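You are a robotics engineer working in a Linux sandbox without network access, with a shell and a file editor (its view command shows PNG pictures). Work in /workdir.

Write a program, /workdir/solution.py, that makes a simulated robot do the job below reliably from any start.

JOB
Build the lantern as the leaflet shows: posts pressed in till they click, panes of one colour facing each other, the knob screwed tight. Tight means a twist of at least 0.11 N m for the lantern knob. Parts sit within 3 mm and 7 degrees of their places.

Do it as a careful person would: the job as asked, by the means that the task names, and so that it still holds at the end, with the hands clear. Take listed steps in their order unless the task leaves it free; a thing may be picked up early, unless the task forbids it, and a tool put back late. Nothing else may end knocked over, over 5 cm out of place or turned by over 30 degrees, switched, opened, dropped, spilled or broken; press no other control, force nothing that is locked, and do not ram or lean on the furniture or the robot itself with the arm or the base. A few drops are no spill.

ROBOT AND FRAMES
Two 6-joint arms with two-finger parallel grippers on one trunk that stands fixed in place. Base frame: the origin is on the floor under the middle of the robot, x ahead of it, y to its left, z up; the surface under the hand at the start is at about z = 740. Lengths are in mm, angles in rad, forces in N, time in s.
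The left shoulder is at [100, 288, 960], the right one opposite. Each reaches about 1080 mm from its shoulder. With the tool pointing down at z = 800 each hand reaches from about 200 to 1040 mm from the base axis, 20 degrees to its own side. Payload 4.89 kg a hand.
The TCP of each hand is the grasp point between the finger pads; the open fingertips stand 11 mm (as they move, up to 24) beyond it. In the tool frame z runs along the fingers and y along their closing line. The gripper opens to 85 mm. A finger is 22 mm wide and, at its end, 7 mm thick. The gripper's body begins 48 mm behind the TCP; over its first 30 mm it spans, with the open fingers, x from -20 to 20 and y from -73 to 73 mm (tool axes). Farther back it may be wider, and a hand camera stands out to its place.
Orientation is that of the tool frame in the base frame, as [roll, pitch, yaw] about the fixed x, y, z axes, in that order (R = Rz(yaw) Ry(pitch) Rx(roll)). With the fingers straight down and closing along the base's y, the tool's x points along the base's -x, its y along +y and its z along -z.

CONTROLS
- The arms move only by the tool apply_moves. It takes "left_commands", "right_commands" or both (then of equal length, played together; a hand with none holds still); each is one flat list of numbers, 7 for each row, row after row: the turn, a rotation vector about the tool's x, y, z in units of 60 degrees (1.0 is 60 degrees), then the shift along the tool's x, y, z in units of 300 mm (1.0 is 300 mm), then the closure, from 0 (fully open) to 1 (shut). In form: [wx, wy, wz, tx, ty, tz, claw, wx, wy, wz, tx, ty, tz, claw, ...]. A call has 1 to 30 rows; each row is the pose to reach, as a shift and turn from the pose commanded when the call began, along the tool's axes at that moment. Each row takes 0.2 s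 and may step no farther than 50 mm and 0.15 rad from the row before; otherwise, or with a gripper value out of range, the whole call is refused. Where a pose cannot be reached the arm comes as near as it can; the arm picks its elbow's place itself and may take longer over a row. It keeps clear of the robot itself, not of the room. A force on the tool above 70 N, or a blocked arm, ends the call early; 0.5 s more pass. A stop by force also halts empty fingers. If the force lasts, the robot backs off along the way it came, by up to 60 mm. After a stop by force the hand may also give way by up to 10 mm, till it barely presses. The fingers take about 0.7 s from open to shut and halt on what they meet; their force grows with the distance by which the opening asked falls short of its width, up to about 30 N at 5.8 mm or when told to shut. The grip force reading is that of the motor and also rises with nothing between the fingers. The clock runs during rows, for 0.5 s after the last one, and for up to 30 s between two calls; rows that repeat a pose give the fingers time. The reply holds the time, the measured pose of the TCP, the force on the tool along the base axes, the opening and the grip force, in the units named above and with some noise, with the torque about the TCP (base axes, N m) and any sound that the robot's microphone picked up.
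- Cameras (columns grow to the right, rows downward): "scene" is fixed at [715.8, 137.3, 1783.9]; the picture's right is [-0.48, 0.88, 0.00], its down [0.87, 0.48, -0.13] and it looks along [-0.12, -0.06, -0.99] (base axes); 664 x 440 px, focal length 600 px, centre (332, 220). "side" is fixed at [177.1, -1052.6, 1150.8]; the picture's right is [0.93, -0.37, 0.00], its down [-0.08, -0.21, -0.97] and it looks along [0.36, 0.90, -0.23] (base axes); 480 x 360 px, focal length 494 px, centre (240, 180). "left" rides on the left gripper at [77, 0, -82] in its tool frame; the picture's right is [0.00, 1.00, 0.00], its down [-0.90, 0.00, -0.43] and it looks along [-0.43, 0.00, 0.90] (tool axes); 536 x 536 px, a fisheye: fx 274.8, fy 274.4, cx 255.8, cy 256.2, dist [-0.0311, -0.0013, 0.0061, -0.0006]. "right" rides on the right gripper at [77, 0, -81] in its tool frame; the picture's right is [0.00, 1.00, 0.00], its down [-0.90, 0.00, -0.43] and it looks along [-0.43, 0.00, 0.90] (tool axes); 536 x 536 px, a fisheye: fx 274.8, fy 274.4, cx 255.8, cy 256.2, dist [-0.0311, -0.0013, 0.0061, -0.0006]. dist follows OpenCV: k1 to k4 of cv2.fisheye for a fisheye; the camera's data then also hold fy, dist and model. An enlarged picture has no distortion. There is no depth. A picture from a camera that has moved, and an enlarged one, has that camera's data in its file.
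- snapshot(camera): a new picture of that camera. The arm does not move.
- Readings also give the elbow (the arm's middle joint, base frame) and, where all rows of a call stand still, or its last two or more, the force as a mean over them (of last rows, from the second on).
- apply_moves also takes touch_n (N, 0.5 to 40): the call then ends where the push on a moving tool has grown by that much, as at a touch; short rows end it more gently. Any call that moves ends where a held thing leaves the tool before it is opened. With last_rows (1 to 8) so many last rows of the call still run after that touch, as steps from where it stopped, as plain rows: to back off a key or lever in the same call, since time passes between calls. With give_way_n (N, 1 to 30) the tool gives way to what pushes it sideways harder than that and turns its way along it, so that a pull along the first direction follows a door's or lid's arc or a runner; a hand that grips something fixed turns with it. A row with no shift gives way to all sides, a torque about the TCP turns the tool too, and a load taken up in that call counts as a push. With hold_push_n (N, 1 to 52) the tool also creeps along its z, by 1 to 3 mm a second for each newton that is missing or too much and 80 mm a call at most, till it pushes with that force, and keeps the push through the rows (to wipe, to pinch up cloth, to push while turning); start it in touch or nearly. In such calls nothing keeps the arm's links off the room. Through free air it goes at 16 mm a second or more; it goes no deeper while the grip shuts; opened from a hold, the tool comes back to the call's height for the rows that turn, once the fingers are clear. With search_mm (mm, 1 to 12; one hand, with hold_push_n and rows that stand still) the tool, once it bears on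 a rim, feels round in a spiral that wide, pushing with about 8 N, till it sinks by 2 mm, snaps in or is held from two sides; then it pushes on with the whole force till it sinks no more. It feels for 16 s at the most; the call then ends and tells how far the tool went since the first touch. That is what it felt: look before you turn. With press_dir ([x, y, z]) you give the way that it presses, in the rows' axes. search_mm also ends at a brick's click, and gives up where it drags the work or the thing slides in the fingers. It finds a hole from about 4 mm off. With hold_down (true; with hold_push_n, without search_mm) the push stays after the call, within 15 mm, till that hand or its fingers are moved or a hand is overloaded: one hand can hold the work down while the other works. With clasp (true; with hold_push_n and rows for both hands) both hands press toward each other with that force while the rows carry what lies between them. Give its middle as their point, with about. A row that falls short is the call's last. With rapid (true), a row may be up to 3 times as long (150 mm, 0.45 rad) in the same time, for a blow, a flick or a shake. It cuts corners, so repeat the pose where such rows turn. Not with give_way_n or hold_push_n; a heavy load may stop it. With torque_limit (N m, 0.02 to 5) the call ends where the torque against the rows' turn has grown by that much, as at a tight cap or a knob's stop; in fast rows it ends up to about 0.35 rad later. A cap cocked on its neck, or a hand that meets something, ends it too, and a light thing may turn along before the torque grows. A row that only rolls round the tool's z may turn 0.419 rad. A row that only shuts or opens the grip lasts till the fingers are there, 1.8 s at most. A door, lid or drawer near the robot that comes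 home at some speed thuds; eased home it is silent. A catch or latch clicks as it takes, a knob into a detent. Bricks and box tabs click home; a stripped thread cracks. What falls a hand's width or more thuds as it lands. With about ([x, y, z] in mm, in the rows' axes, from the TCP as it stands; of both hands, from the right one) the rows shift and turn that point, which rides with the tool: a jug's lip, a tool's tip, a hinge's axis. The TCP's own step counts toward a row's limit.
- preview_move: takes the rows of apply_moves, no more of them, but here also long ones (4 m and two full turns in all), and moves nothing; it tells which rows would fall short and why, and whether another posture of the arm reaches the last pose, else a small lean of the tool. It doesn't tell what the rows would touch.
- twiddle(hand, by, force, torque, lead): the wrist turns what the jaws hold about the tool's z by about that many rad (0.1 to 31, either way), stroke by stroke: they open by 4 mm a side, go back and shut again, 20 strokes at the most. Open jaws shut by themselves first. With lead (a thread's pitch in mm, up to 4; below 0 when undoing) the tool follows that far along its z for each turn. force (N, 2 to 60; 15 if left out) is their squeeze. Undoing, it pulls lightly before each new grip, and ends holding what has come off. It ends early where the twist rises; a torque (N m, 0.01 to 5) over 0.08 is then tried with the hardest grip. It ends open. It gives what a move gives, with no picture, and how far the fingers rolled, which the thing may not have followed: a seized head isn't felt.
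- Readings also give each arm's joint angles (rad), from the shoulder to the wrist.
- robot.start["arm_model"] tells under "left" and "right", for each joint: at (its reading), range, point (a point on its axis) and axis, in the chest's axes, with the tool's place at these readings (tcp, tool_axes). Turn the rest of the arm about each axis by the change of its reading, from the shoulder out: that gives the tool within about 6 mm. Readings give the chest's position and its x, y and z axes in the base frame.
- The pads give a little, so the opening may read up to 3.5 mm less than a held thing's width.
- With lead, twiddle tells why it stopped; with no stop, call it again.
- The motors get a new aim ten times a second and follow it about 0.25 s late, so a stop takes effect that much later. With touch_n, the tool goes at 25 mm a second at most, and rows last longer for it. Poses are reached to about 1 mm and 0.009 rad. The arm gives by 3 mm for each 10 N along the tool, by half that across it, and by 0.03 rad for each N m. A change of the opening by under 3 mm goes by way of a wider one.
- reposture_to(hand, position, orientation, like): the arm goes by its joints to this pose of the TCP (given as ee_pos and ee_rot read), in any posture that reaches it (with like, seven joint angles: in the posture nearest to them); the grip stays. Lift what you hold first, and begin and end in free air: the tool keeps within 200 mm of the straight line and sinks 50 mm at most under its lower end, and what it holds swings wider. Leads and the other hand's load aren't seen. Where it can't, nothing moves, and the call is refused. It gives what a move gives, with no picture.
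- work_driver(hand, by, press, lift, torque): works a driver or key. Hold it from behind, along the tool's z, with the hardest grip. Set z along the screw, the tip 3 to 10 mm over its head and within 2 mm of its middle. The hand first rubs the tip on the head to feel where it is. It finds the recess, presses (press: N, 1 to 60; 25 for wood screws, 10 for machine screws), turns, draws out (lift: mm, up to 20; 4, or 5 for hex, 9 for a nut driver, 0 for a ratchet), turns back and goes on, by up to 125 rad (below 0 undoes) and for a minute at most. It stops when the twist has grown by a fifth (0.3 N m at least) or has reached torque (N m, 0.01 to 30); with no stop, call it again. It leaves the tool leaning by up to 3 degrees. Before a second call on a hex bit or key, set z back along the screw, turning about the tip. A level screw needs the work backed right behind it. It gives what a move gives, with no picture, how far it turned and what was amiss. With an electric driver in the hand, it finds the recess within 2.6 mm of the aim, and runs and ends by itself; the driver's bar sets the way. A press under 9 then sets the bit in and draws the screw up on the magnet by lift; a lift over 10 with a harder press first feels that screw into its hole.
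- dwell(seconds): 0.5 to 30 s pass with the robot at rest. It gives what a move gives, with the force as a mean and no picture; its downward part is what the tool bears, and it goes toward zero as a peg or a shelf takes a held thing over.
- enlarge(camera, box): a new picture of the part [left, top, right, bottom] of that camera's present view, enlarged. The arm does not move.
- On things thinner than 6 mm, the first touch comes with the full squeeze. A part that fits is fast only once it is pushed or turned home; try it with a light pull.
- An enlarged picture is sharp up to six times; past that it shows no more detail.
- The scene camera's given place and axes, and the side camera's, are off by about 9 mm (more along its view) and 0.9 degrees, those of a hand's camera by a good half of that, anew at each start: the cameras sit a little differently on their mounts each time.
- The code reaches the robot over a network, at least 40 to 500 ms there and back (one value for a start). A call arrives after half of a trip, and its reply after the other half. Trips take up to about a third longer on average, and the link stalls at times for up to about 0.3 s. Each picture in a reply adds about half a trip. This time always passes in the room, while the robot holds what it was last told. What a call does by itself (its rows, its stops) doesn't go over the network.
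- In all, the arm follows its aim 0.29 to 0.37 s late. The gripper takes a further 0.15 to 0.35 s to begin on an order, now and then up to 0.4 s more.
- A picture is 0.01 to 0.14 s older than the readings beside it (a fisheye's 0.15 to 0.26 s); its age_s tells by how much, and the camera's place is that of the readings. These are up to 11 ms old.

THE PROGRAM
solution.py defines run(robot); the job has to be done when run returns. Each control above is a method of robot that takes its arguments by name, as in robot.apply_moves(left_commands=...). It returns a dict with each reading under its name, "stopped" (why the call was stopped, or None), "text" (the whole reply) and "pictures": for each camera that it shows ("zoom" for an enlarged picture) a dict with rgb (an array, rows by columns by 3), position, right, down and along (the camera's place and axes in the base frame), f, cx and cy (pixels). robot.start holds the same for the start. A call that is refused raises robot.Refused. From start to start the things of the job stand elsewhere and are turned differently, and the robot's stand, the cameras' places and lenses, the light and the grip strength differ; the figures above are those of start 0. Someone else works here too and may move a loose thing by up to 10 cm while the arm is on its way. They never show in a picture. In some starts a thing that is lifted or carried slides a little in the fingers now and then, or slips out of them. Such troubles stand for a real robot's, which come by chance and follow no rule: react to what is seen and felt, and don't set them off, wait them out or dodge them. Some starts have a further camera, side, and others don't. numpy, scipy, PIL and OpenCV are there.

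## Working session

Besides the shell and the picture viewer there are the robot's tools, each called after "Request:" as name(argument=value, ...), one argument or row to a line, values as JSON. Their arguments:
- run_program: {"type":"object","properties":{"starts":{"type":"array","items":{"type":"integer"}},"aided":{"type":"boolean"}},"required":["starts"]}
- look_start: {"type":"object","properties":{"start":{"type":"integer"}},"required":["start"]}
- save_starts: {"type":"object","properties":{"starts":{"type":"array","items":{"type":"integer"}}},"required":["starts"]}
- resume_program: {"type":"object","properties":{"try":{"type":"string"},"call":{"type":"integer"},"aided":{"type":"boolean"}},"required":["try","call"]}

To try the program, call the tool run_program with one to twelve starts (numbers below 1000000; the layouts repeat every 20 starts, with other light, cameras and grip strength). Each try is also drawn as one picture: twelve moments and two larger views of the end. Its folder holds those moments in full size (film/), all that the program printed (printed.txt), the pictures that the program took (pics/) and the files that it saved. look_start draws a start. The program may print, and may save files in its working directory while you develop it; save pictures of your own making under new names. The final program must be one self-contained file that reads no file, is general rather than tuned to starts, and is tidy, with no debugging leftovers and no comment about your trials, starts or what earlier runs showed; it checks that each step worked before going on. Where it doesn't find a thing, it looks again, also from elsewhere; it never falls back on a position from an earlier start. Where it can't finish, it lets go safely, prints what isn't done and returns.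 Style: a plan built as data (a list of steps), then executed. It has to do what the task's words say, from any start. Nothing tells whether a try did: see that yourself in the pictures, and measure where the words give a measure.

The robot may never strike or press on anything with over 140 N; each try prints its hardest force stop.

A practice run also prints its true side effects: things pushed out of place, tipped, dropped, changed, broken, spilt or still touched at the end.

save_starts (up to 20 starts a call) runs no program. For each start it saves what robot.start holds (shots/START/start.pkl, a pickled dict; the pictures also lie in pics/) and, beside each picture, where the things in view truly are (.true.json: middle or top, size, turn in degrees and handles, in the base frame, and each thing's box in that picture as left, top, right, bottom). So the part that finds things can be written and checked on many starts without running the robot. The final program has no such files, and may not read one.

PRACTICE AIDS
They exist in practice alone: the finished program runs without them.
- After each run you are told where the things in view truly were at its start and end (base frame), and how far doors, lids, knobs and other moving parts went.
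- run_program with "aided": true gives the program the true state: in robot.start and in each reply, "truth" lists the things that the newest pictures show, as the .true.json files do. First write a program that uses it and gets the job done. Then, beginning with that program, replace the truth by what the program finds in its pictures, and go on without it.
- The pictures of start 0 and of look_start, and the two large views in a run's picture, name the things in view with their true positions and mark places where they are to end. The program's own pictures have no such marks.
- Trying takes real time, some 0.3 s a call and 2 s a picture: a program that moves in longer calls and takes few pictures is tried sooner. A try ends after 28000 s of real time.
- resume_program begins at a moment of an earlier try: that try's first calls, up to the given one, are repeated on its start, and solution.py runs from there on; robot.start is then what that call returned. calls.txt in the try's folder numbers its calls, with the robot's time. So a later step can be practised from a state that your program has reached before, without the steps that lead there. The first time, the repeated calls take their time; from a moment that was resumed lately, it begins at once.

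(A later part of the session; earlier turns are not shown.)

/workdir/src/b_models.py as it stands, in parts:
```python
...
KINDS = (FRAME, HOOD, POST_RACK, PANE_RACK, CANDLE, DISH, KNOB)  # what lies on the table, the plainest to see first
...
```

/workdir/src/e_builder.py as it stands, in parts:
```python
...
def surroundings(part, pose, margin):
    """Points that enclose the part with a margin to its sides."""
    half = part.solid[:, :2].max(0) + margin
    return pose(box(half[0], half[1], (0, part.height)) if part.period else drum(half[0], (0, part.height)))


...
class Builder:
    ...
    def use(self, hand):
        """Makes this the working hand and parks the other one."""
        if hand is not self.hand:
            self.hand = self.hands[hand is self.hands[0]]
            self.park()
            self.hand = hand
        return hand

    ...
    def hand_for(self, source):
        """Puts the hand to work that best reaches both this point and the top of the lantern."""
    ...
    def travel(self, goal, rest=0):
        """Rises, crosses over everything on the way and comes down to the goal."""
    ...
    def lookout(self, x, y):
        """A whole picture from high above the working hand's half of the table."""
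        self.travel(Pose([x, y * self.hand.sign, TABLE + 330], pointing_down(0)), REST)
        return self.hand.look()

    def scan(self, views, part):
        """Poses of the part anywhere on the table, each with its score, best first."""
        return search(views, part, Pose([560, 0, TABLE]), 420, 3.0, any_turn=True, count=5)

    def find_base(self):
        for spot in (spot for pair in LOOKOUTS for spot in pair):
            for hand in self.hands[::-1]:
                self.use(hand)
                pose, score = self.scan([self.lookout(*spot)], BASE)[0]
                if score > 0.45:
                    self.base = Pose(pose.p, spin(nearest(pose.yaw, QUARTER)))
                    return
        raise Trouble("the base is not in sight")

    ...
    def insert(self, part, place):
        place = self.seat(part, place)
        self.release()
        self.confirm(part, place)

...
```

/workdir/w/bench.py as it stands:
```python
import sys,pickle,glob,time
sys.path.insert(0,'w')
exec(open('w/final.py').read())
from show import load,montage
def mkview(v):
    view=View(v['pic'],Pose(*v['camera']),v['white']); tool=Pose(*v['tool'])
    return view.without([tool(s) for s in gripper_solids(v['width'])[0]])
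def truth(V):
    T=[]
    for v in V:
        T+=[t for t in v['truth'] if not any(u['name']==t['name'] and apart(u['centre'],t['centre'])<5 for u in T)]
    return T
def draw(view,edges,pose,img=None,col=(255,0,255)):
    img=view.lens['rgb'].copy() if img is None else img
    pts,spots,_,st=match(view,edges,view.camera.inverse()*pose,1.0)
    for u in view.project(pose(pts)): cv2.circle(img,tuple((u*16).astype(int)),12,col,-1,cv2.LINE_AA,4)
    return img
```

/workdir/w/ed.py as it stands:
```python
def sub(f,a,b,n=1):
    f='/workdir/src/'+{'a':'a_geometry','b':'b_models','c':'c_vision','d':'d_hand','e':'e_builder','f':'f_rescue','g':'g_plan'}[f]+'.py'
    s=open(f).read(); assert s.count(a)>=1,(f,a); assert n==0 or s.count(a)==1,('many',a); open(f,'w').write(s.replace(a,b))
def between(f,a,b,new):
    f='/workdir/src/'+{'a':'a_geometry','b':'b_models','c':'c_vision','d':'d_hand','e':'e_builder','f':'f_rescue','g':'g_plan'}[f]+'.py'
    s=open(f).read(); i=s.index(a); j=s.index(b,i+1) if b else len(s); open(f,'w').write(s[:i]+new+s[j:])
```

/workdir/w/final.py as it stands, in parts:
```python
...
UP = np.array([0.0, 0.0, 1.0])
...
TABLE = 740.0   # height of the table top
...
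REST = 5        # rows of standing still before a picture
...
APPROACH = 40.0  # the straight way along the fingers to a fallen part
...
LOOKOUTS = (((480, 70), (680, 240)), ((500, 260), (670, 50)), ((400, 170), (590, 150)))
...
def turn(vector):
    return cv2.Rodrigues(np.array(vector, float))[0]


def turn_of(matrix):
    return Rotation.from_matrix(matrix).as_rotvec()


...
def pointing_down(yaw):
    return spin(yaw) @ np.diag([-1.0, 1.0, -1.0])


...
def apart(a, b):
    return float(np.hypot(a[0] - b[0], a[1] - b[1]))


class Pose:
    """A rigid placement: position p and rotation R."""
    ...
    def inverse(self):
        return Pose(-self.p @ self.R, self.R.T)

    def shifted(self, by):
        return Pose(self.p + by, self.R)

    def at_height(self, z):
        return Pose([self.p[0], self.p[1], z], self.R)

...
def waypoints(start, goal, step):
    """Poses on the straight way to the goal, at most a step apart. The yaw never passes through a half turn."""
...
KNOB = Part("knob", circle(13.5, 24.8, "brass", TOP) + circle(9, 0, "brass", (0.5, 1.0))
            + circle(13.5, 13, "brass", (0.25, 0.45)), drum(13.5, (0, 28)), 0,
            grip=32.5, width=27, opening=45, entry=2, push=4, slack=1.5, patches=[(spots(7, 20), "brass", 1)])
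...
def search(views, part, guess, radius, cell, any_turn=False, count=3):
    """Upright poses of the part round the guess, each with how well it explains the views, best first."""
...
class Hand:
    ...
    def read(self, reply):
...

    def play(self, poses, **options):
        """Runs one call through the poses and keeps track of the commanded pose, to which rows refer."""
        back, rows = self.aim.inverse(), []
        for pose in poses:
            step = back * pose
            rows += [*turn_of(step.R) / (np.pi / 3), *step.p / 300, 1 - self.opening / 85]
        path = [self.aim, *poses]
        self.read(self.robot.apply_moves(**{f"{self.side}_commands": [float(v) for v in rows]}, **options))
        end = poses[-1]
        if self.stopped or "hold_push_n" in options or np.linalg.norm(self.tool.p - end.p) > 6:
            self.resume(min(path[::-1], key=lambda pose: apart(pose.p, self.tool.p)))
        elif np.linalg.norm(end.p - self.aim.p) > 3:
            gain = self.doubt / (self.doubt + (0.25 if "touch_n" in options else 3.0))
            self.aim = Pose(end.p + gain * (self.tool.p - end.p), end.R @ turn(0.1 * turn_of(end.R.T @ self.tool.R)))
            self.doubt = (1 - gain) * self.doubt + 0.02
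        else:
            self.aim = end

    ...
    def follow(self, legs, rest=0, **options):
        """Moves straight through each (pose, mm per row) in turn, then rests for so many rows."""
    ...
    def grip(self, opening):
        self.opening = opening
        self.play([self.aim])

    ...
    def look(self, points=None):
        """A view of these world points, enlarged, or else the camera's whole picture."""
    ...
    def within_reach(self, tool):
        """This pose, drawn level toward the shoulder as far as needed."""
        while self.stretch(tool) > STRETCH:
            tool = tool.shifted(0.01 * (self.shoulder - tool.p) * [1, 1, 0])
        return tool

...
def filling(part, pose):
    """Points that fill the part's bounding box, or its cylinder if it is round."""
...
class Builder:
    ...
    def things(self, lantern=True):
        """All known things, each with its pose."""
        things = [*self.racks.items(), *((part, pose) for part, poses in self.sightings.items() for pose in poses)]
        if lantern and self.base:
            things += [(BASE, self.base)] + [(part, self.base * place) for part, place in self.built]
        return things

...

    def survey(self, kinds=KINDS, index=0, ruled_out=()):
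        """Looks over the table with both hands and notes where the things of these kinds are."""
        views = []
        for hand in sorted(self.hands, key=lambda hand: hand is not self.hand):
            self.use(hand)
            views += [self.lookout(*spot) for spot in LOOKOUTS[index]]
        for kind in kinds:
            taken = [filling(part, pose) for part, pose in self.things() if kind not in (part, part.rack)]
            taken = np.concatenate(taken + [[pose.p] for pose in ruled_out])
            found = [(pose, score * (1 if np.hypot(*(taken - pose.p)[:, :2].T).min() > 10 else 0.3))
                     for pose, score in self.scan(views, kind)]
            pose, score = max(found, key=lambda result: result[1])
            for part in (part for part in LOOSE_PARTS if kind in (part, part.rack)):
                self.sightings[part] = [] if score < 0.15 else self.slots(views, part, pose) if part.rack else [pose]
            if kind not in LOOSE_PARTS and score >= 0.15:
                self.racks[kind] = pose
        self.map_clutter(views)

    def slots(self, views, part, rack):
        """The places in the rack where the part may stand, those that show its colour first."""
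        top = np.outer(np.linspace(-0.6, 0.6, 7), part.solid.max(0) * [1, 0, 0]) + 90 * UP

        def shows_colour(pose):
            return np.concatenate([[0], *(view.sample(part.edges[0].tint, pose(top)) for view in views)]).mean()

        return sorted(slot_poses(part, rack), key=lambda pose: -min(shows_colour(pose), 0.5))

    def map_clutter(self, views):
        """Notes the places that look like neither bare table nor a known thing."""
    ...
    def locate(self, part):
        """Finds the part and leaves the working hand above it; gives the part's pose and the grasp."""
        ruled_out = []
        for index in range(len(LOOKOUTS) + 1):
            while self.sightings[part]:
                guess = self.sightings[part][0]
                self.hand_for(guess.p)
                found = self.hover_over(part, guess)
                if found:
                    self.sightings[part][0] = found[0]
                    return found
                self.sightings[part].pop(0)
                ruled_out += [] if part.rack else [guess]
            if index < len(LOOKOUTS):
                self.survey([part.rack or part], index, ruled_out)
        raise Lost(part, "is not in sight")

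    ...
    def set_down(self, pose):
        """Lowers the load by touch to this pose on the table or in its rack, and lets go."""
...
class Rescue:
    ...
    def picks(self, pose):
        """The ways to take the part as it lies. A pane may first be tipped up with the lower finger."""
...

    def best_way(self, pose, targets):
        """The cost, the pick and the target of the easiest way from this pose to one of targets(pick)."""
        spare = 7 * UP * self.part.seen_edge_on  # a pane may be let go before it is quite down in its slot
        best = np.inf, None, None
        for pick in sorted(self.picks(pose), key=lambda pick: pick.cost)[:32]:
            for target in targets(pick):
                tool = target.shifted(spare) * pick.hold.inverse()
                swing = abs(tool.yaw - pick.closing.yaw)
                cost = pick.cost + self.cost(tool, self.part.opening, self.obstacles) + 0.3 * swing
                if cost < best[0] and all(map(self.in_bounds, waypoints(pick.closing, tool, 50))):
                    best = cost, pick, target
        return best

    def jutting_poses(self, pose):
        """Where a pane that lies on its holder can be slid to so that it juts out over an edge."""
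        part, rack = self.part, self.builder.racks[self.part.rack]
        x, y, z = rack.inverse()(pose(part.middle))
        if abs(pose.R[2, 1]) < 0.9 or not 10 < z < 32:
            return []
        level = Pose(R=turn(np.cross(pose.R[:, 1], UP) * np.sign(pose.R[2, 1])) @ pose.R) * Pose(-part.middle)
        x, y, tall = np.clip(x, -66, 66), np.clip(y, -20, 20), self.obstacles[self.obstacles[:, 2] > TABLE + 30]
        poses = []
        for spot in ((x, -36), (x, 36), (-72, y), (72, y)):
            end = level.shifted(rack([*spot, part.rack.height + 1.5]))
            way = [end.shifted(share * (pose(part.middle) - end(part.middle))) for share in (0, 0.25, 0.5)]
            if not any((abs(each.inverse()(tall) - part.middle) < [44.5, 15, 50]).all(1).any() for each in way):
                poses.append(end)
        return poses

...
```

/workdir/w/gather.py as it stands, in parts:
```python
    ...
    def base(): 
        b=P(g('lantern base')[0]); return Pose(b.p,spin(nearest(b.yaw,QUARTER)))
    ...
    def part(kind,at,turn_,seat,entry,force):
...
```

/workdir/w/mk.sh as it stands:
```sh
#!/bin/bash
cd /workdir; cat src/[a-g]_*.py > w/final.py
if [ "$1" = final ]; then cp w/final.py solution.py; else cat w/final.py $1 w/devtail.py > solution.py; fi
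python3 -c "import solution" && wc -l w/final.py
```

```bash
cd /workdir && python3 - <<'E'
import sys
sys.path.insert(0,'w')
from ed import *
sub('d','''    def play(self, poses, **options):
        """Runs one call through the poses and keeps track of the commanded pose, to which rows refer."""
        back, rows = self.aim.inverse(), []
        for pose in poses:
            step = back * pose
            rows += [*turn_of(step.R) / (np.pi / 3), *step.p / 300, 1 - self.opening / 85]
        path = [self.aim, *poses]
        self.read(self.robot.apply_moves(**{f"{self.side}_commands": [float(v) for v in rows]}, **options))
''','''    def commands(self, poses):
        """The poses as rows of a call; they refer to the commanded pose."""
        back, rows = self.aim.inverse(), []
        for pose in poses:
            step = back * pose
            rows += [*turn_of(step.R) / (np.pi / 3), *step.p / 300, 1 - self.opening / 85]
        return {f"{self.side}_commands": [float(v) for v in rows]}

    def reaches(self, goals):
        """Whether the arm could go straight through these poses in turn."""
        poses = [pose for leg in zip([self.aim, *goals], goals) for pose in waypoints(*leg, 999)[::-8][::-1]]
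        return "fall short" not in self.robot.preview_move(**self.commands(poses))["text"]

    def play(self, poses, **options):
        """Runs one call through the poses and keeps track of the commanded pose."""
        path = [self.aim, *poses]
        self.read(self.robot.apply_moves(**self.commands(poses), **options))
''')
between('f','    def best_way(','    def jutting_poses','''    def best_way(self, pose, targets):
        """The cost, the pick and the target of the easiest way from this pose to one of targets(pick)."""
        spare = 7 * UP * self.part.seen_edge_on  # a pane may be let go before it is quite down in its slot
        hand, ways = self.builder.hand, []
        for pick in sorted(self.picks(pose), key=lambda pick: pick.cost)[:32]:
            before = pick.entering * Pose([0, 0, -APPROACH])
            if hand.reaches([before.shifted(150 * UP), before, pick.entering, pick.closing]):
                for target in targets(pick):
                    tool = target.shifted(spare) * pick.hold.inverse()
                    cost = self.cost(tool, self.part.opening, self.obstacles) + 0.3 * abs(tool.yaw - pick.closing.yaw)
                    ways.append((pick.cost + cost, pick, target, tool))
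        for cost, pick, target, tool in sorted(ways, key=lambda way: way[0]):
            if (cost < np.inf and all(map(self.in_bounds, waypoints(pick.closing, tool, 50)))
                    and hand.reaches([pick.closing.shifted(150 * UP), tool.shifted(150 * UP), tool])):
                return cost, pick, target
        return np.inf, None, None

''')
sub('e','''    def find_base(self):''','''    def look_closer(self, kind, guess):
        """How well an enlarged picture from a safe height shows such a thing near the guess."""
        hand = self.hand_for(guess.p)
        above = Pose([np.clip(guess.p[0], 400, 680), guess.p[1], TABLE + 330], pointing_down(0))
        self.travel(hand.within_reach(above), REST)
        return search([hand.look(surroundings(kind, guess, 22))], kind, guess, 20, 1.0)[0][1]

    def find_base(self):''')
E
cat > w/m_closer.py <<'E'


def closer_test(B):
    views = []
    for hand in sorted(B.hands, key=lambda hand: hand is not B.hand):
        B.use(hand)
        views += [B.lookout(*spot) for spot in LOOKOUTS[0]]
    T = B.robot.start['truth'] + B.robot.snapshot(camera='scene')['truth']
    out = open('closer.txt', 'w')
    for kind in KINDS:
        for pose, score in B.scan(views, kind)[:3]:
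            real = any(t['name'].endswith(kind.name) and apart(t['centre'], pose.p) < 15 for t in T)
            try: z = B.look_closer(kind, pose)
            except Exception as e: z = -1; print(e, file=out)
            print(kind.name.replace(' ', '_'), int(real), '%.2f %.2f' % (score, z), *pose.p[:2].round(), file=out, flush=True)

_mp = make_plan
def make_plan(builder):
    return _mp(builder)[:3] + [('closer', closer_test, (builder,))]
E
w/mk.sh w/m_closer.py
```

```text
1582 w/final.py
```

Request:
run_program(
  starts=[112,114,117,118],
  aided=true,
)

```text
start 112: the program ran to its end; ended at 148 s after 94 calls; force stops 0; side effects: none; picture: runs/037_start112/film.png
truly, at the start (base frame, mm): lantern base middle [478.0, -74.0, 755.0], turned 80.0 degrees; candle dish middle [316.0, 42.0, 748.0], turned 24.0 degrees; beeswax candle middle [597.0, -116.0, 769.0], turned 81.0 degrees; orange pane middle [468.0, 238.0, 794.0], turned -109.0 degrees; orange pane middle [555.0, 208.0, 794.0], turned -109.0 degrees; green pane middle [511.0, 223.0, 794.0], turned -109.0 degrees; green pane middle [598.0, 194.0, 794.0], turned -109.0 degrees; lantern frame middle [526.0, -272.0, 746.0], turned 36.0 degrees; lantern hood middle [358.0, -353.0, 769.0], turned 168.0 degrees; lantern post middle [518.0, 59.0, 806.0], turned -94.0 degrees; lantern post middle [564.0, 55.0, 806.0], turned -94.0 degrees; lantern post middle [610.0, 52.0, 806.0], turned -94.0 degrees; lantern post middle [656.0, 48.0, 806.0], turned -94.0 degrees; lantern knob middle [340.0, -58.0, 754.0], turned -156.0 degrees; lantern leaflet middle [800.0, -128.0, 873.0], turned -88.0 degrees; pane holder middle [533.0, 216.0, 752.0], turned -19.0 degrees
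truly, at the end (base frame, mm): lantern base middle [478.0, -74.0, 755.0], turned 80.0 degrees; candle dish middle [316.0, 42.0, 748.0], turned 24.0 degrees; beeswax candle middle [597.0, -116.0, 769.0], turned 81.0 degrees; orange pane middle [468.0, 238.0, 794.0], turned -109.0 degrees; orange pane middle [555.0, 208.0, 794.0], turned -109.0 degrees; green pane middle [511.0, 223.0, 794.0], turned -109.0 degrees; green pane middle [598.0, 194.0, 794.0], turned -109.0 degrees; lantern frame middle [526.0, -272.0, 746.0], turned 36.0 degrees; lantern hood middle [358.0, -353.0, 769.0], turned 168.0 degrees; lantern post middle [518.0, 59.0, 806.0], turned -94.0 degrees; lantern post middle [564.0, 55.0, 806.0], turned -94.0 degrees; lantern post middle [610.0, 52.0, 806.0], turned -94.0 degrees; lantern post middle [656.0, 48.0, 806.0], turned -94.0 degrees; lantern knob middle [340.0, -58.0, 754.0], turned -156.0 degrees; carousel vane middle [484.0, -473.0, 763.0], turned 90.0 degrees; carousel vane middle [436.0, -473.0, 763.0], turned 90.0 degrees
The lantern is built.

start 114: the program ran to its end; ended at 146 s after 91 calls; force stops 0; side effects: none; picture: runs/037_start114/film.png
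truly, at the start (base frame, mm): lantern base middle [612.0, -79.0, 755.0], turned -8.0 degrees; candle dish middle [392.0, -69.0, 748.0], turned -39.0 degrees; beeswax candle middle [370.0, -202.0, 769.0], turned -125.0 degrees; orange pane middle [340.0, 186.0, 794.0], turned -78.0 degrees; orange pane middle [430.0, 205.0, 794.0], turned -78.0 degrees; green pane middle [385.0, 196.0, 794.0], turned -78.0 degrees; green pane middle [475.0, 215.0, 794.0], turned -78.0 degrees; lantern frame middle [608.0, -304.0, 746.0], turned 12.0 degrees; lantern hood middle [413.0, -366.0, 769.0], turned 97.0 degrees; lantern post middle [517.0, 43.0, 806.0], turned -84.0 degrees; lantern post middle [563.0, 48.0, 806.0], turned -84.0 degrees; lantern post middle [608.0, 53.0, 806.0], turned -84.0 degrees; lantern post middle [654.0, 58.0, 806.0], turned -84.0 degrees; lantern knob middle [453.0, -182.0, 754.0], turned -120.0 degrees; lantern leaflet middle [823.0, -61.0, 873.0], turned -89.0 degrees; pane holder middle [407.0, 201.0, 752.0], turned 12.0 degrees
truly, at the end (base frame, mm): lantern base middle [612.0, -79.0, 755.0], turned -8.0 degrees; candle dish middle [392.0, -69.0, 748.0], turned -39.0 degrees; beeswax candle middle [370.0, -202.0, 769.0], turned -125.0 degrees; orange pane middle [340.0, 186.0, 794.0], turned -78.0 degrees; orange pane middle [430.0, 205.0, 794.0], turned -78.0 degrees; green pane middle [385.0, 196.0, 794.0], turned -78.0 degrees; green pane middle [475.0, 215.0, 794.0], turned -78.0 degrees; lantern frame middle [608.0, -304.0, 746.0], turned 12.0 degrees; lantern hood middle [413.0, -366.0, 769.0], turned 97.0 degrees; lantern post middle [517.0, 43.0, 806.0], turned -84.0 degrees; lantern post middle [563.0, 48.0, 806.0], turned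 -84.0 degrees; lantern post middle [608.0, 53.0, 806.0], turned -84.0 degrees; lantern post middle [654.0, 58.0, 806.0], turned -84.0 degrees; lantern knob middle [453.0, -182.0, 754.0], turned -120.0 degrees; carousel vane middle [484.0, -473.0, 763.0], turned 90.0 degrees; carousel vane middle [436.0, -473.0, 763.0], turned 90.0 degrees
The lantern is built.

start 117: the program ran to its end; ended at 156 s after 103 calls; force stops 0; side effects: none; picture: runs/037_start117/film.png
truly, at the start (base frame, mm): lantern base middle [628.0, -55.0, 755.0], turned -92.0 degrees; candle dish middle [814.0, -93.0, 748.0], turned -125.0 degrees; beeswax candle middle [518.0, 102.0, 769.0], turned -99.0 degrees; orange pane middle [635.0, 207.0, 794.0], turned -72.0 degrees; orange pane middle [722.0, 235.0, 794.0], turned -72.0 degrees; green pane middle [678.0, 221.0, 794.0], turned -72.0 degrees; green pane middle [766.0, 249.0, 794.0], turned -72.0 degrees; lantern frame middle [744.0, -280.0, 746.0], turned 65.0 degrees; lantern hood middle [473.0, -71.0, 769.0], turned -7.0 degrees; lantern post middle [630.0, 79.0, 806.0], turned -98.0 degrees; lantern post middle [676.0, 72.0, 806.0], turned -98.0 degrees; lantern post middle [721.0, 66.0, 806.0], turned -98.0 degrees; lantern post middle [767.0, 59.0, 806.0], turned -98.0 degrees; lantern knob middle [465.0, -351.0, 754.0], turned 66.0 degrees; post holder middle [699.0, 69.0, 748.0], turned -8.0 degrees; pane holder middle [700.0, 228.0, 752.0], turned 18.0 degrees
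truly, at the end (base frame, mm): lantern base middle [628.0, -55.0, 755.0], turned -92.0 degrees; candle dish middle [814.0, -93.0, 748.0], turned -125.0 degrees; beeswax candle middle [518.0, 102.0, 769.0], turned -99.0 degrees; orange pane middle [635.0, 207.0, 794.0], turned -72.0 degrees; orange pane middle [722.0, 235.0, 794.0], turned -72.0 degrees; green pane middle [678.0, 221.0, 794.0], turned -72.0 degrees; green pane middle [766.0, 249.0, 794.0], turned -72.0 degrees; lantern frame middle [744.0, -280.0, 746.0], turned 65.0 degrees; lantern hood middle [473.0, -71.0, 769.0], turned -7.0 degrees; lantern post middle [630.0, 79.0, 806.0], turned -98.0 degrees; lantern post middle [676.0, 72.0, 806.0], turned -98.0 degrees; lantern post middle [721.0, 66.0, 806.0], turned -98.0 degrees; lantern post middle [767.0, 59.0, 806.0], turned -98.0 degrees; lantern knob middle [465.0, -351.0, 754.0], turned 66.0 degrees; carousel vane middle [538.0, -473.0, 763.0], turned 90.0 degrees; carousel vane middle [586.0, -473.0, 763.0], turned 90.0 degrees
The lantern is built.

start 118: the program ran to its end; ended at 153 s after 99 calls; force stops 0; side effects: none; picture: runs/037_start118/film.png
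truly, at the start (base frame, mm): lantern base middle [343.0, -87.0, 755.0], turned -4.0 degrees; candle dish middle [402.0, 145.0, 748.0], turned -47.0 degrees; beeswax candle middle [305.0, -213.0, 769.0], turned 133.0 degrees; orange pane middle [501.0, 182.0, 794.0], turned -68.0 degrees; orange pane middle [586.0, 217.0, 794.0], turned -68.0 degrees; green pane middle [544.0, 199.0, 794.0], turned -68.0 degrees; green pane middle [629.0, 234.0, 794.0], turned -68.0 degrees; lantern frame middle [681.0, -306.0, 746.0], turned -167.0 degrees; lantern hood middle [371.0, -338.0, 769.0], turned 33.0 degrees; lantern post middle [471.0, -7.0, 806.0], turned -114.0 degrees; lantern post middle [513.0, -26.0, 806.0], turned -114.0 degrees; lantern post middle [555.0, -45.0, 806.0], turned -114.0 degrees; lantern post middle [597.0, -64.0, 806.0], turned -114.0 degrees; lantern knob middle [486.0, -139.0, 754.0], turned -112.0 degrees; post holder middle [534.0, -36.0, 748.0], turned -24.0 degrees; pane holder middle [565.0, 208.0, 752.0], turned 22.0 degrees
truly, at the end (base frame, mm): lantern base middle [343.0, -87.0, 755.0], turned -4.0 degrees; candle dish middle [402.0, 145.0, 748.0], turned -47.0 degrees; beeswax candle middle [305.0, -213.0, 769.0], turned 133.0 degrees; orange pane middle [501.0, 182.0, 794.0], turned -68.0 degrees; orange pane middle [586.0, 217.0, 794.0], turned -68.0 degrees; green pane middle [544.0, 199.0, 794.0], turned -68.0 degrees; green pane middle [629.0, 234.0, 794.0], turned -68.0 degrees; lantern frame middle [681.0, -306.0, 746.0], turned -167.0 degrees; lantern hood middle [371.0, -338.0, 769.0], turned 33.0 degrees; lantern post middle [471.0, -7.0, 806.0], turned -114.0 degrees; lantern post middle [513.0, -26.0, 806.0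], turned -114.0 degrees; lantern post middle [555.0, -45.0, 806.0], turned -114.0 degrees; lantern post middle [597.0, -64.0, 806.0], turned -114.0 degrees; lantern knob middle [486.0, -139.0, 754.0], turned -112.0 degrees; carousel vane middle [484.0, -473.0, 763.0], turned 90.0 degrees; carousel vane middle [436.0, -473.0, 763.0], turned 90.0 degrees
The lantern is built.
```

```bash
cd /workdir && cat runs/037*/closer.txt | sort -k1,1 -k2,2nr -k3,3nr | awk '{k=$1" "$2; if(k!=p){printf "\n%s: ",k}; p=k; printf "%s/%s(%d,%d) ",$3,$4,$5,$6}'; echo; timeout 500 python3 w/t16.py 2>&1 | grep survey | cut -c1-200
```

```text
candle 1: 0.60/0.96(516,100) 0.60/0.96(516,100) 0.59/0.96(597,-118) 0.57/0.97(595,-115) 0.53/0.97(369,-201) 0.51/0.92(305,-212) 0.51/0.94(305,-212) 0.48/0.96(597,-118) 
candle 0: 0.35/0.32(395,-69) 0.35/0.33(395,-69) 0.27/0.38(403,140) 0.13/0.49(777,-93) 
dish 1: 0.60/0.94(318,41) 0.60/0.96(318,41) 0.45/0.95(402,144) 0.44/0.95(402,145) 0.40/0.97(390,-67) 0.39/0.91(816,-95) 0.39/0.91(816,-95) 0.36/0.97(393,-67) 0.35/0.96(390,-70) 0.33/0.91(807,-94) 
dish 0: 0.25/0.19(300,-219) 0.20/0.27(602,-120) 
frame 1: 0.76/0.93(527,-272) 0.67/0.92(680,-306) 0.67/0.94(680,-306) 0.65/0.89(745,-283) 0.64/0.87(743,-282) 0.62/0.92(607,-303) 0.62/0.92(607,-303) 0.31/0.87(730,-276) 
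frame 0: 0.42/0.93(517,-259) 0.42/0.93(517,-259) 0.35/0.82(666,-310) 0.32/0.86(604,-289) 
hood 1: 0.76/0.81(473,-72) 0.76/0.82(473,-72) 0.76/0.83(473,-72) 0.72/0.71(371,-339) 0.72/0.71(371,-339) 0.66/0.90(413,-365) 0.66/0.92(413,-365) 0.65/0.74(358,-352) 0.65/0.74(358,-352) 0.65/0.74(358,-352) 
hood 0: 0.33/0.25(210,-34) 0.32/0.23(209,35) 
knob 1: 0.59/0.98(341,-58) 0.58/0.95(484,-138) 0.58/0.95(484,-138) 0.49/0.95(452,-180) 0.39/0.96(464,-353) 0.31/0.96(454,-185) 
knob 0: 0.32/0.20(310,46) 0.31/0.28(808,-94) 0.30/0.27(808,-90) 0.28/0.16(312,-206) 0.24/0.21(402,-65) 0.20/0.23(589,-110) 
pane_holder 1: 0.58/0.54(700,227) 0.51/0.59(564,208) 0.42/0.66(532,215) 0.37/0.57(407,199) 
pane_holder 0: 0.31/0.54(722,235) 0.31/0.56(679,221) 0.25/0.28(525,192) 0.19/0.56(542,199) 0.10/0.58(511,223) 0.08/0.08(451,-82) 0.08/0.08(585,-89) 0.08/0.61(385,195) 
post_holder 1: 0.58/0.73(699,68) 0.58/0.75(699,68) 0.54/0.69(533,-37) 0.53/0.70(533,-37) 
post_holder 0: 0.47/0.68(587,53) 0.47/0.71(587,53) 0.42/0.64(586,48) 0.42/0.64(586,48) 0.41/0.64(586,48) 0.35/0.45(651,75) 0.31/0.41(583,-59) 0.30/0.41(547,55) 
survey frame 24 new 0.57/0.65 old 0.57/0.65 []
survey hood 24 new 0.61/0.71 old 0.61/0.71 []
survey post holder 24 new 0.41/0.56 old 0.41/0.56 []
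survey pane holder 24 new 0.33/0.45 old 0.33/0.45 []
survey candle 24 new 0.46/0.62 old 0.36/0.61 [('019_start53', 6.3, 0.46, 0.36)]
survey dish 24 new 0.35/0.44 old 0.35/0.44 []
survey knob 24 new 0.37/0.48 old 0.37/0.48 [('019_start46', 2.3, 0.53, 0.53), ('019_start50', 1.7, 0.44, 0.43), ('019_start55', 5.1, 0.38, 0.42)]
```

```bash
cd /workdir && python3 - <<'E'
import sys
sys.path.insert(0,'w')
from ed import *
between('e','    def look_closer(','    def find_base(','')
between('e','    def survey(','    def slots(','''    def survey(self, kinds=KINDS, index=0):
        """Looks over the table with both hands and notes where the things of these kinds are."""
        views = []
        for hand in sorted(self.hands, key=lambda hand: hand is not self.hand):
            self.use(hand)
            views += [self.lookout(*spot) for spot in LOOKOUTS[index]]
        for kind in kinds:
            pose = next((pose for pose, score in self.suspects(views, kind)[:3]
                         if score > 0.5 or score > 0.1 and self.shows_up_close(kind, pose)), None)
            for part in (part for part in LOOSE_PARTS if kind in (part, part.rack)):
                self.sightings[part] = [] if not pose else self.slots(views, part, pose) if part.rack else [pose]
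            if pose and kind not in LOOSE_PARTS:
                self.racks[kind] = pose
        self.map_clutter(views)

    def suspects(self, views, kind):
        """The distinct places where such a thing may be, with their scores; those of other things count less."""
        taken = np.concatenate([filling(part, pose) for part, pose in self.things() if kind not in (part, part.rack)])
        found = []
        for pose, score in self.scan(views, kind):
            if all(apart(pose.p, other.p) > 18 for other, _ in found):
                found.append((pose, score * (1 if np.hypot(*(taken - pose.p)[:, :2].T).min() > 10 else 0.3)))
        return sorted(found, key=lambda result: -result[1])

    def shows_up_close(self, kind, guess):
        """Whether an enlarged picture from a safe height shows such a thing near the guess."""
        hand = self.hand_for(guess.p)
        above = Pose([np.clip(guess.p[0], 400, 680), np.clip(guess.p[1], -400, 400), TABLE + 330], pointing_down(0))
        self.travel(hand.within_reach(above), REST)
        score = search([hand.look(surroundings(kind, guess, 22))], kind, guess, 20, 1.0)[0][1]
        return score > (0.55 if kind in LOOSE_PARTS else 0.2)  # a holder scores less once it is half empty

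''')
sub('e','''        ruled_out = []
        for index''','''        for index''')
sub('e','''                ruled_out += [] if part.rack else [guess]
''','')
sub('e','self.survey([part.rack or part], index, ruled_out)','self.survey([part.rack or part], index)')
E
w/mk.sh; awk 'length>120' w/final.py; grep -n "ruled_out\|look_closer" w/final.py
cat > w/m_knob.py <<'E'


_take = Builder.take
_DROPS = {'left': 0}
def take(B, part):
    _take(B, part)
    if not _DROPS['left']: return
    _DROPS['left'] -= 1
    hand, rng = B.hand, _DROPS['rng']
    start = hand.aim
    level = TABLE + 245 + part.grip
    way = (B.base.p - start.p) * [1, 1, 0]; way /= np.linalg.norm(way)
    poses = [start.shifted(UP * 25 * k / 3) for k in (1, 2, 3)]
    n = int((level - poses[-1].p[2]) / 25) + 1
    z0 = poses[-1].p[2]
    poses += [start.at_height(z0 + (level - z0) * k / n) for k in range(1, n + 1)]
    poses += [poses[-1].shifted(way * 28 * k) for k in range(1, 6)]
    k = int(rng.integers(5, len(poses) - 5))
    back, rows = hand.aim.inverse(), []
    poses = poses[:k + 5]
    for i, pose in enumerate(poses):
        step = back * pose
        rows += [*turn_of(step.R) / (np.pi / 3), *step.p / 300, 1 if i < k else 1 - (part.width + 8) / 85]
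    hand.read(B.robot.apply_moves(**{f"{hand.side}_commands": [float(v) for v in rows]}))
    hand.aim = poses[-1] if not hand.stopped else hand.tool
    hand.grip(0)
    hand.follow([(hand.aim, 1.0)])
Builder.take = take
_make_plan = make_plan
def make_plan(B):
    _DROPS['rng'] = np.random.default_rng(int(abs(B.hands[0].start[0] * 1000 + B.hands[0].white[0] * 77)))
    plan = _make_plan(B)
    def test(part, n):
        if _DROPS.get('step') != n: _DROPS['step'] = n; _DROPS['left'] = 1
        B.take(part); B.set_down(B.hand.source); print('OK', part.name, n)
    return plan[:5] + [(f'drop {p.name} {n}', test, (p, n)) for n, p in enumerate((KNOB, KNOB, KNOB, KNOB))]
E
w/mk.sh w/m_knob.py
```

```text
1587 w/final.py
1587 w/final.py
```

Request:
run_program(
  starts=[112,111,107,118,117,114],
  aided=true,
)

```text
start 112: the program ran to its end; ended at 573 s after 461 calls; force stops 0; side effects: none; picture: runs/038_start112/film.png
truly, at the start (base frame, mm): lantern base middle [478.0, -74.0, 755.0], turned 80.0 degrees; candle dish middle [316.0, 42.0, 748.0], turned 24.0 degrees; beeswax candle middle [597.0, -116.0, 769.0], turned 81.0 degrees; orange pane middle [468.0, 238.0, 794.0], turned -109.0 degrees; orange pane middle [555.0, 208.0, 794.0], turned -109.0 degrees; green pane middle [511.0, 223.0, 794.0], turned -109.0 degrees; green pane middle [598.0, 194.0, 794.0], turned -109.0 degrees; lantern frame middle [526.0, -272.0, 746.0], turned 36.0 degrees; lantern hood middle [358.0, -353.0, 769.0], turned 168.0 degrees; lantern post middle [518.0, 59.0, 806.0], turned -94.0 degrees; lantern post middle [564.0, 55.0, 806.0], turned -94.0 degrees; lantern post middle [610.0, 52.0, 806.0], turned -94.0 degrees; lantern post middle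 [656.0, 48.0, 806.0], turned -94.0 degrees; lantern knob middle [340.0, -58.0, 754.0], turned -156.0 degrees; lantern leaflet middle [800.0, -128.0, 873.0], turned -88.0 degrees; pane holder middle [533.0, 216.0, 752.0], turned -19.0 degrees
truly, at the end (base frame, mm): lantern base middle [478.0, -74.0, 755.0], turned 80.0 degrees; candle dish middle [316.0, 42.0, 748.0], turned 24.0 degrees; beeswax candle middle [597.0, -116.0, 769.0], turned 81.0 degrees; orange pane middle [468.0, 238.0, 794.0], turned -109.0 degrees; orange pane middle [555.0, 208.0, 794.0], turned -109.0 degrees; green pane middle [511.0, 223.0, 794.0], turned -109.0 degrees; green pane middle [598.0, 194.0, 794.0], turned -109.0 degrees; lantern frame middle [526.0, -272.0, 746.0], turned 36.0 degrees; lantern hood middle [358.0, -353.0, 769.0], turned 168.0 degrees; lantern post middle [518.0, 59.0, 806.0], turned -94.0 degrees; lantern post middle [564.0, 55.0, 806.0], turned -94.0 degrees; lantern post middle [610.0, 52.0, 806.0], turned -94.0 degrees; lantern post middle [656.0, 48.0, 806.0], turned -94.0 degrees; lantern knob middle [256.0, -301.0, 754.0], turned 73.0 degrees; carousel vane middle [484.0, -473.0, 763.0], turned 90.0 degrees; carousel vane middle [436.0, -473.0, 763.0], turned 90.0 degrees
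drop knob 0: the knob slipped out of the fingers
OK knob 0
drop knob 1: the knob slipped out of the fingers
drop knob 1: the knob is not in sight
drop knob 1: the fingers did not close on the knob
drop knob 1: the knob is not in sight
Not done: drop knob 1; drop knob 2; drop knob 3

start 111: the program ran to its end; ended at 1000 s after 500 calls; force stops 0; side effects: none; picture: runs/038_start111/film.png
truly, at the start (base frame, mm): lantern base middle [653.0, 43.0, 755.0], turned 1.0 degrees; candle dish middle [534.0, -1.0, 748.0], turned -27.0 degrees; beeswax candle middle [411.0, -257.0, 769.0], turned 57.0 degrees; orange pane middle [606.0, 281.0, 794.0], turned -67.0 degrees; orange pane middle [690.0, 318.0, 794.0], turned -67.0 degrees; green pane middle [648.0, 300.0, 794.0], turned -67.0 degrees; green pane middle [733.0, 336.0, 794.0], turned -67.0 degrees; lantern frame middle [695.0, -189.0, 746.0], turned -175.0 degrees; lantern hood middle [457.0, 138.0, 769.0], turned -36.0 degrees; lantern post middle [563.0, 176.0, 806.0], turned -90.0 degrees; lantern post middle [609.0, 175.0, 806.0], turned -90.0 degrees; lantern post middle [655.0, 175.0, 806.0], turned -90.0 degrees; lantern post middle [701.0, 175.0, 806.0], turned -90.0 degrees; lantern knob middle [397.0, -82.0, 754.0], turned 140.0 degrees; carousel vane middle [536.0, -373.0, 763.0], turned 90.0 degrees; carousel vane middle [584.0, -373.0, 763.0], turned 90.0 degrees
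truly, at the end (base frame, mm): lantern base middle [653.0, 43.0, 755.0], turned 1.0 degrees; candle dish middle [534.0, -1.0, 748.0], turned -27.0 degrees; beeswax candle middle [411.0, -257.0, 769.0], turned 57.0 degrees; orange pane middle [606.0, 281.0, 794.0], turned -67.0 degrees; orange pane middle [690.0, 318.0, 794.0], turned -67.0 degrees; green pane middle [648.0, 300.0, 794.0], turned -67.0 degrees; green pane middle [733.0, 336.0, 794.0], turned -67.0 degrees; lantern frame middle [695.0, -189.0, 746.0], turned -175.0 degrees; lantern hood middle [457.0, 138.0, 769.0], turned -36.0 degrees; lantern post middle [563.0, 176.0, 806.0], turned -90.0 degrees; lantern post middle [609.0, 175.0, 806.0], turned -90.0 degrees; lantern post middle [655.0, 175.0, 806.0], turned -90.0 degrees; lantern post middle [701.0, 175.0, 806.0], turned -90.0 degrees; lantern knob middle [486.0, -111.0, 752.0], turned 117.0 degrees; carousel vane middle [488.0, -373.0, 763.0], turned 90.0 degrees; carousel vane middle [536.0, -373.0, 763.0], turned 90.0 degrees
drop knob 0: the knob slipped out of the fingers
OK knob 0
drop knob 1: the knob slipped out of the fingers
drop knob 1: the knob is not in sight
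drop knob 1: the knob is not in sight
drop knob 1: the knob is not in sight
Not done: drop knob 1; drop knob 2; drop knob 3

start 107: the program ran to its end; ended at 693 s after 388 calls; force stops 0; side effects: none; picture: runs/038_start107/film.png
truly, at the start (base frame, mm): lantern base middle [339.0, 250.0, 755.0], turned 96.0 degrees; candle dish middle [530.0, -56.0, 748.0], turned 59.0 degrees; beeswax candle middle [374.0, -62.0, 769.0], turned -47.0 degrees; orange pane middle [476.0, 218.0, 794.0], turned -80.0 degrees; orange pane middle [566.0, 235.0, 794.0], turned -80.0 degrees; green pane middle [521.0, 227.0, 794.0], turned -80.0 degrees; green pane middle [611.0, 243.0, 794.0], turned -80.0 degrees; lantern frame middle [617.0, -223.0, 746.0], turned 166.0 degrees; lantern hood middle [367.0, -174.0, 769.0], turned -61.0 degrees; lantern post middle [505.0, 70.0, 806.0], turned -74.0 degrees; lantern post middle [549.0, 83.0, 806.0], turned -74.0 degrees; lantern post middle [593.0, 96.0, 806.0], turned -74.0 degrees; lantern post middle [637.0, 109.0, 806.0], turned -74.0 degrees; lantern knob middle [477.0, -248.0, 754.0], turned 29.0 degrees; pane holder middle [544.0, 231.0, 752.0], turned 10.0 degrees; post holder middle [571.0, 90.0, 748.0], turned 16.0 degrees
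truly, at the end (base frame, mm): lantern base middle [339.0, 250.0, 755.0], turned 96.0 degrees; candle dish middle [530.0, -56.0, 748.0], turned 59.0 degrees; beeswax candle middle [374.0, -62.0, 769.0], turned -47.0 degrees; orange pane middle [476.0, 218.0, 794.0], turned -80.0 degrees; orange pane middle [566.0, 235.0, 794.0], turned -80.0 degrees; green pane middle [521.0, 227.0, 794.0], turned -80.0 degrees; green pane middle [611.0, 243.0, 794.0], turned -80.0 degrees; lantern frame middle [617.0, -223.0, 746.0], turned 166.0 degrees; lantern hood middle [367.0, -174.0, 769.0], turned -61.0 degrees; lantern post middle [505.0, 70.0, 806.0], turned -74.0 degrees; lantern post middle [549.0, 83.0, 806.0], turned -74.0 degrees; lantern post middle [593.0, 96.0, 806.0], turned -74.0 degrees; lantern post middle [637.0, 109.0, 806.0], turned -74.0 degrees; lantern knob middle [382.0, -232.0, 756.0], turned 142.0 degrees; carousel vane middle [484.0, -423.0, 763.0], turned 90.0 degrees; carousel vane middle [436.0, -423.0, 763.0], turned 90.0 degrees
drop knob 0: the knob slipped out of the fingers
OK knob 0
drop knob 1: the knob slipped out of the fingers
drop knob 1: the knob is not in sight
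drop knob 1: the knob is not in sight
drop knob 1: the knob is not between the fingers
Not done: drop knob 1; drop knob 2; drop knob 3

start 118: the program ran to its end; ended at 320 s after 193 calls; force stops 0; side effects: none; picture: runs/038_start118/film.png
truly, at the start (base frame, mm): lantern base middle [343.0, -87.0, 755.0], turned -4.0 degrees; candle dish middle [402.0, 145.0, 748.0], turned -47.0 degrees; beeswax candle middle [305.0, -213.0, 769.0], turned 133.0 degrees; orange pane middle [501.0, 182.0, 794.0], turned -68.0 degrees; orange pane middle [586.0, 217.0, 794.0], turned -68.0 degrees; green pane middle [544.0, 199.0, 794.0], turned -68.0 degrees; green pane middle [629.0, 234.0, 794.0], turned -68.0 degrees; lantern frame middle [681.0, -306.0, 746.0], turned -167.0 degrees; lantern hood middle [371.0, -338.0, 769.0], turned 33.0 degrees; lantern post middle [471.0, -7.0, 806.0], turned -114.0 degrees; lantern post middle [513.0, -26.0, 806.0], turned -114.0 degrees; lantern post middle [555.0, -45.0, 806.0], turned -114.0 degrees; lantern post middle [597.0, -64.0, 806.0], turned -114.0 degrees; lantern knob middle [486.0, -139.0, 754.0], turned -112.0 degrees; post holder middle [534.0, -36.0, 748.0], turned -24.0 degrees; pane holder middle [565.0, 208.0, 752.0], turned 22.0 degrees
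truly, at the end (base frame, mm): lantern base middle [343.0, -87.0, 755.0], turned -4.0 degrees; candle dish middle [402.0, 145.0, 748.0], turned -47.0 degrees; beeswax candle middle [305.0, -213.0, 769.0], turned 133.0 degrees; orange pane middle [501.0, 182.0, 794.0], turned -68.0 degrees; orange pane middle [586.0, 217.0, 794.0], turned -68.0 degrees; green pane middle [544.0, 199.0, 794.0], turned -68.0 degrees; green pane middle [629.0, 234.0, 794.0], turned -68.0 degrees; lantern frame middle [681.0, -306.0, 746.0], turned -167.0 degrees; lantern hood middle [371.0, -338.0, 769.0], turned 33.0 degrees; lantern post middle [471.0, -7.0, 806.0], turned -114.0 degrees; lantern post middle [513.0, -26.0, 806.0], turned -114.0 degrees; lantern post middle [555.0, -45.0, 806.0], turned -114.0 degrees; lantern post middle [597.0, -64.0, 806.0], turned -114.0 degrees; lantern knob middle [456.0, -200.0, 754.0], turned -88.0 degrees; carousel vane middle [484.0, -473.0, 763.0], turned 90.0 degrees; carousel vane middle [436.0, -473.0, 763.0], turned 90.0 degrees
drop knob 0: the knob slipped out of the fingers
OK knob 0
drop knob 1: the knob slipped out of the fingers
OK knob 1
drop knob 2: the knob slipped out of the fingers
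OK knob 2
drop knob 3: the knob is not between the fingers
drop knob 3: the knob slipped out of the fingers
OK knob 3
The lantern is built.

start 117: the program ran to its end; ended at 289 s after 182 calls; force stops 0; side effects: lantern knob was dropped, not set down; picture: runs/038_start117/film.png
truly, at the start (base frame, mm): lantern base middle [628.0, -55.0, 755.0], turned -92.0 degrees; candle dish middle [814.0, -93.0, 748.0], turned -125.0 degrees; beeswax candle middle [518.0, 102.0, 769.0], turned -99.0 degrees; orange pane middle [635.0, 207.0, 794.0], turned -72.0 degrees; orange pane middle [722.0, 235.0, 794.0], turned -72.0 degrees; green pane middle [678.0, 221.0, 794.0], turned -72.0 degrees; green pane middle [766.0, 249.0, 794.0], turned -72.0 degrees; lantern frame middle [744.0, -280.0, 746.0], turned 65.0 degrees; lantern hood middle [473.0, -71.0, 769.0], turned -7.0 degrees; lantern post middle [630.0, 79.0, 806.0], turned -98.0 degrees; lantern post middle [676.0, 72.0, 806.0], turned -98.0 degrees; lantern post middle [721.0, 66.0, 806.0], turned -98.0 degrees; lantern post middle [767.0, 59.0, 806.0], turned -98.0 degrees; lantern knob middle [465.0, -351.0, 754.0], turned 66.0 degrees; post holder middle [699.0, 69.0, 748.0], turned -8.0 degrees; pane holder middle [700.0, 228.0, 752.0], turned 18.0 degrees
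truly, at the end (base frame, mm): lantern base middle [628.0, -55.0, 755.0], turned -92.0 degrees; candle dish middle [814.0, -93.0, 748.0], turned -125.0 degrees; beeswax candle middle [518.0, 102.0, 769.0], turned -99.0 degrees; orange pane middle [635.0, 207.0, 794.0], turned -72.0 degrees; orange pane middle [722.0, 235.0, 794.0], turned -72.0 degrees; green pane middle [678.0, 221.0, 794.0], turned -72.0 degrees; green pane middle [766.0, 249.0, 794.0], turned -72.0 degrees; lantern frame middle [744.0, -280.0, 746.0], turned 65.0 degrees; lantern hood middle [473.0, -71.0, 769.0], turned -7.0 degrees; lantern post middle [630.0, 79.0, 806.0], turned -98.0 degrees; lantern post middle [676.0, 72.0, 806.0], turned -98.0 degrees; lantern post middle [721.0, 66.0, 806.0], turned -98.0 degrees; lantern post middle [767.0, 59.0, 806.0], turned -98.0 degrees; lantern knob middle [466.0, -356.0, 754.0], turned 55.0 degrees; carousel vane middle [538.0, -473.0, 763.0], turned 90.0 degrees; carousel vane middle [586.0, -473.0, 763.0], turned 90.0 degrees
drop knob 0: the knob slipped out of the fingers
OK knob 0
drop knob 1: the knob slipped out of the fingers
OK knob 1
drop knob 2: the knob slipped out of the fingers
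OK knob 2
drop knob 3: the knob slipped out of the fingers
OK knob 3
The lantern is built.

start 114: the program ran to its end; ended at 636 s after 455 calls; force stops 0; side effects: lantern knob was dropped, not set down; picture: runs/038_start114/film.png
truly, at the start (base frame, mm): lantern base middle [612.0, -79.0, 755.0], turned -8.0 degrees; candle dish middle [392.0, -69.0, 748.0], turned -39.0 degrees; beeswax candle middle [370.0, -202.0, 769.0], turned -125.0 degrees; orange pane middle [340.0, 186.0, 794.0], turned -78.0 degrees; orange pane middle [430.0, 205.0, 794.0], turned -78.0 degrees; green pane middle [385.0, 196.0, 794.0], turned -78.0 degrees; green pane middle [475.0, 215.0, 794.0], turned -78.0 degrees; lantern frame middle [608.0, -304.0, 746.0], turned 12.0 degrees; lantern hood middle [413.0, -366.0, 769.0], turned 97.0 degrees; lantern post middle [517.0, 43.0, 806.0], turned -84.0 degrees; lantern post middle [563.0, 48.0, 806.0], turned -84.0 degrees; lantern post middle [608.0, 53.0, 806.0], turned -84.0 degrees; lantern post middle [654.0, 58.0, 806.0], turned -84.0 degrees; lantern knob middle [453.0, -182.0, 754.0], turned -120.0 degrees; lantern leaflet middle [823.0, -61.0, 873.0], turned -89.0 degrees; pane holder middle [407.0, 201.0, 752.0], turned 12.0 degrees
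truly, at the end (base frame, mm): lantern base middle [613.0, -79.0, 755.0], turned -8.0 degrees; candle dish middle [392.0, -69.0, 748.0], turned -39.0 degrees; beeswax candle middle [370.0, -202.0, 769.0], turned -125.0 degrees; orange pane middle [340.0, 186.0, 794.0], turned -78.0 degrees; orange pane middle [430.0, 205.0, 794.0], turned -78.0 degrees; green pane middle [385.0, 196.0, 794.0], turned -78.0 degrees; green pane middle [475.0, 215.0, 794.0], turned -78.0 degrees; lantern frame middle [608.0, -304.0, 746.0], turned 12.0 degrees; lantern hood middle [413.0, -366.0, 769.0], turned 97.0 degrees; lantern post middle [517.0, 43.0, 806.0], turned -84.0 degrees; lantern post middle [563.0, 48.0, 806.0], turned -84.0 degrees; lantern post middle [608.0, 53.0, 806.0], turned -84.0 degrees; lantern post middle [654.0, 58.0, 806.0], turned -84.0 degrees; lantern knob middle [549.0, -237.0, 753.0], turned -67.0 degrees; carousel vane middle [484.0, -473.0, 763.0], turned 90.0 degrees; carousel vane middle [436.0, -473.0, 763.0], turned 90.0 degrees
drop knob 0: the knob slipped out of the fingers
OK knob 0
drop knob 1: the knob slipped out of the fingers
OK knob 1
drop knob 2: the knob slipped out of the fingers
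drop knob 2: the knob is not in sight
drop knob 2: the knob is not in sight
drop knob 2: the knob is not in sight
Not done: drop knob 2; drop knob 3
```

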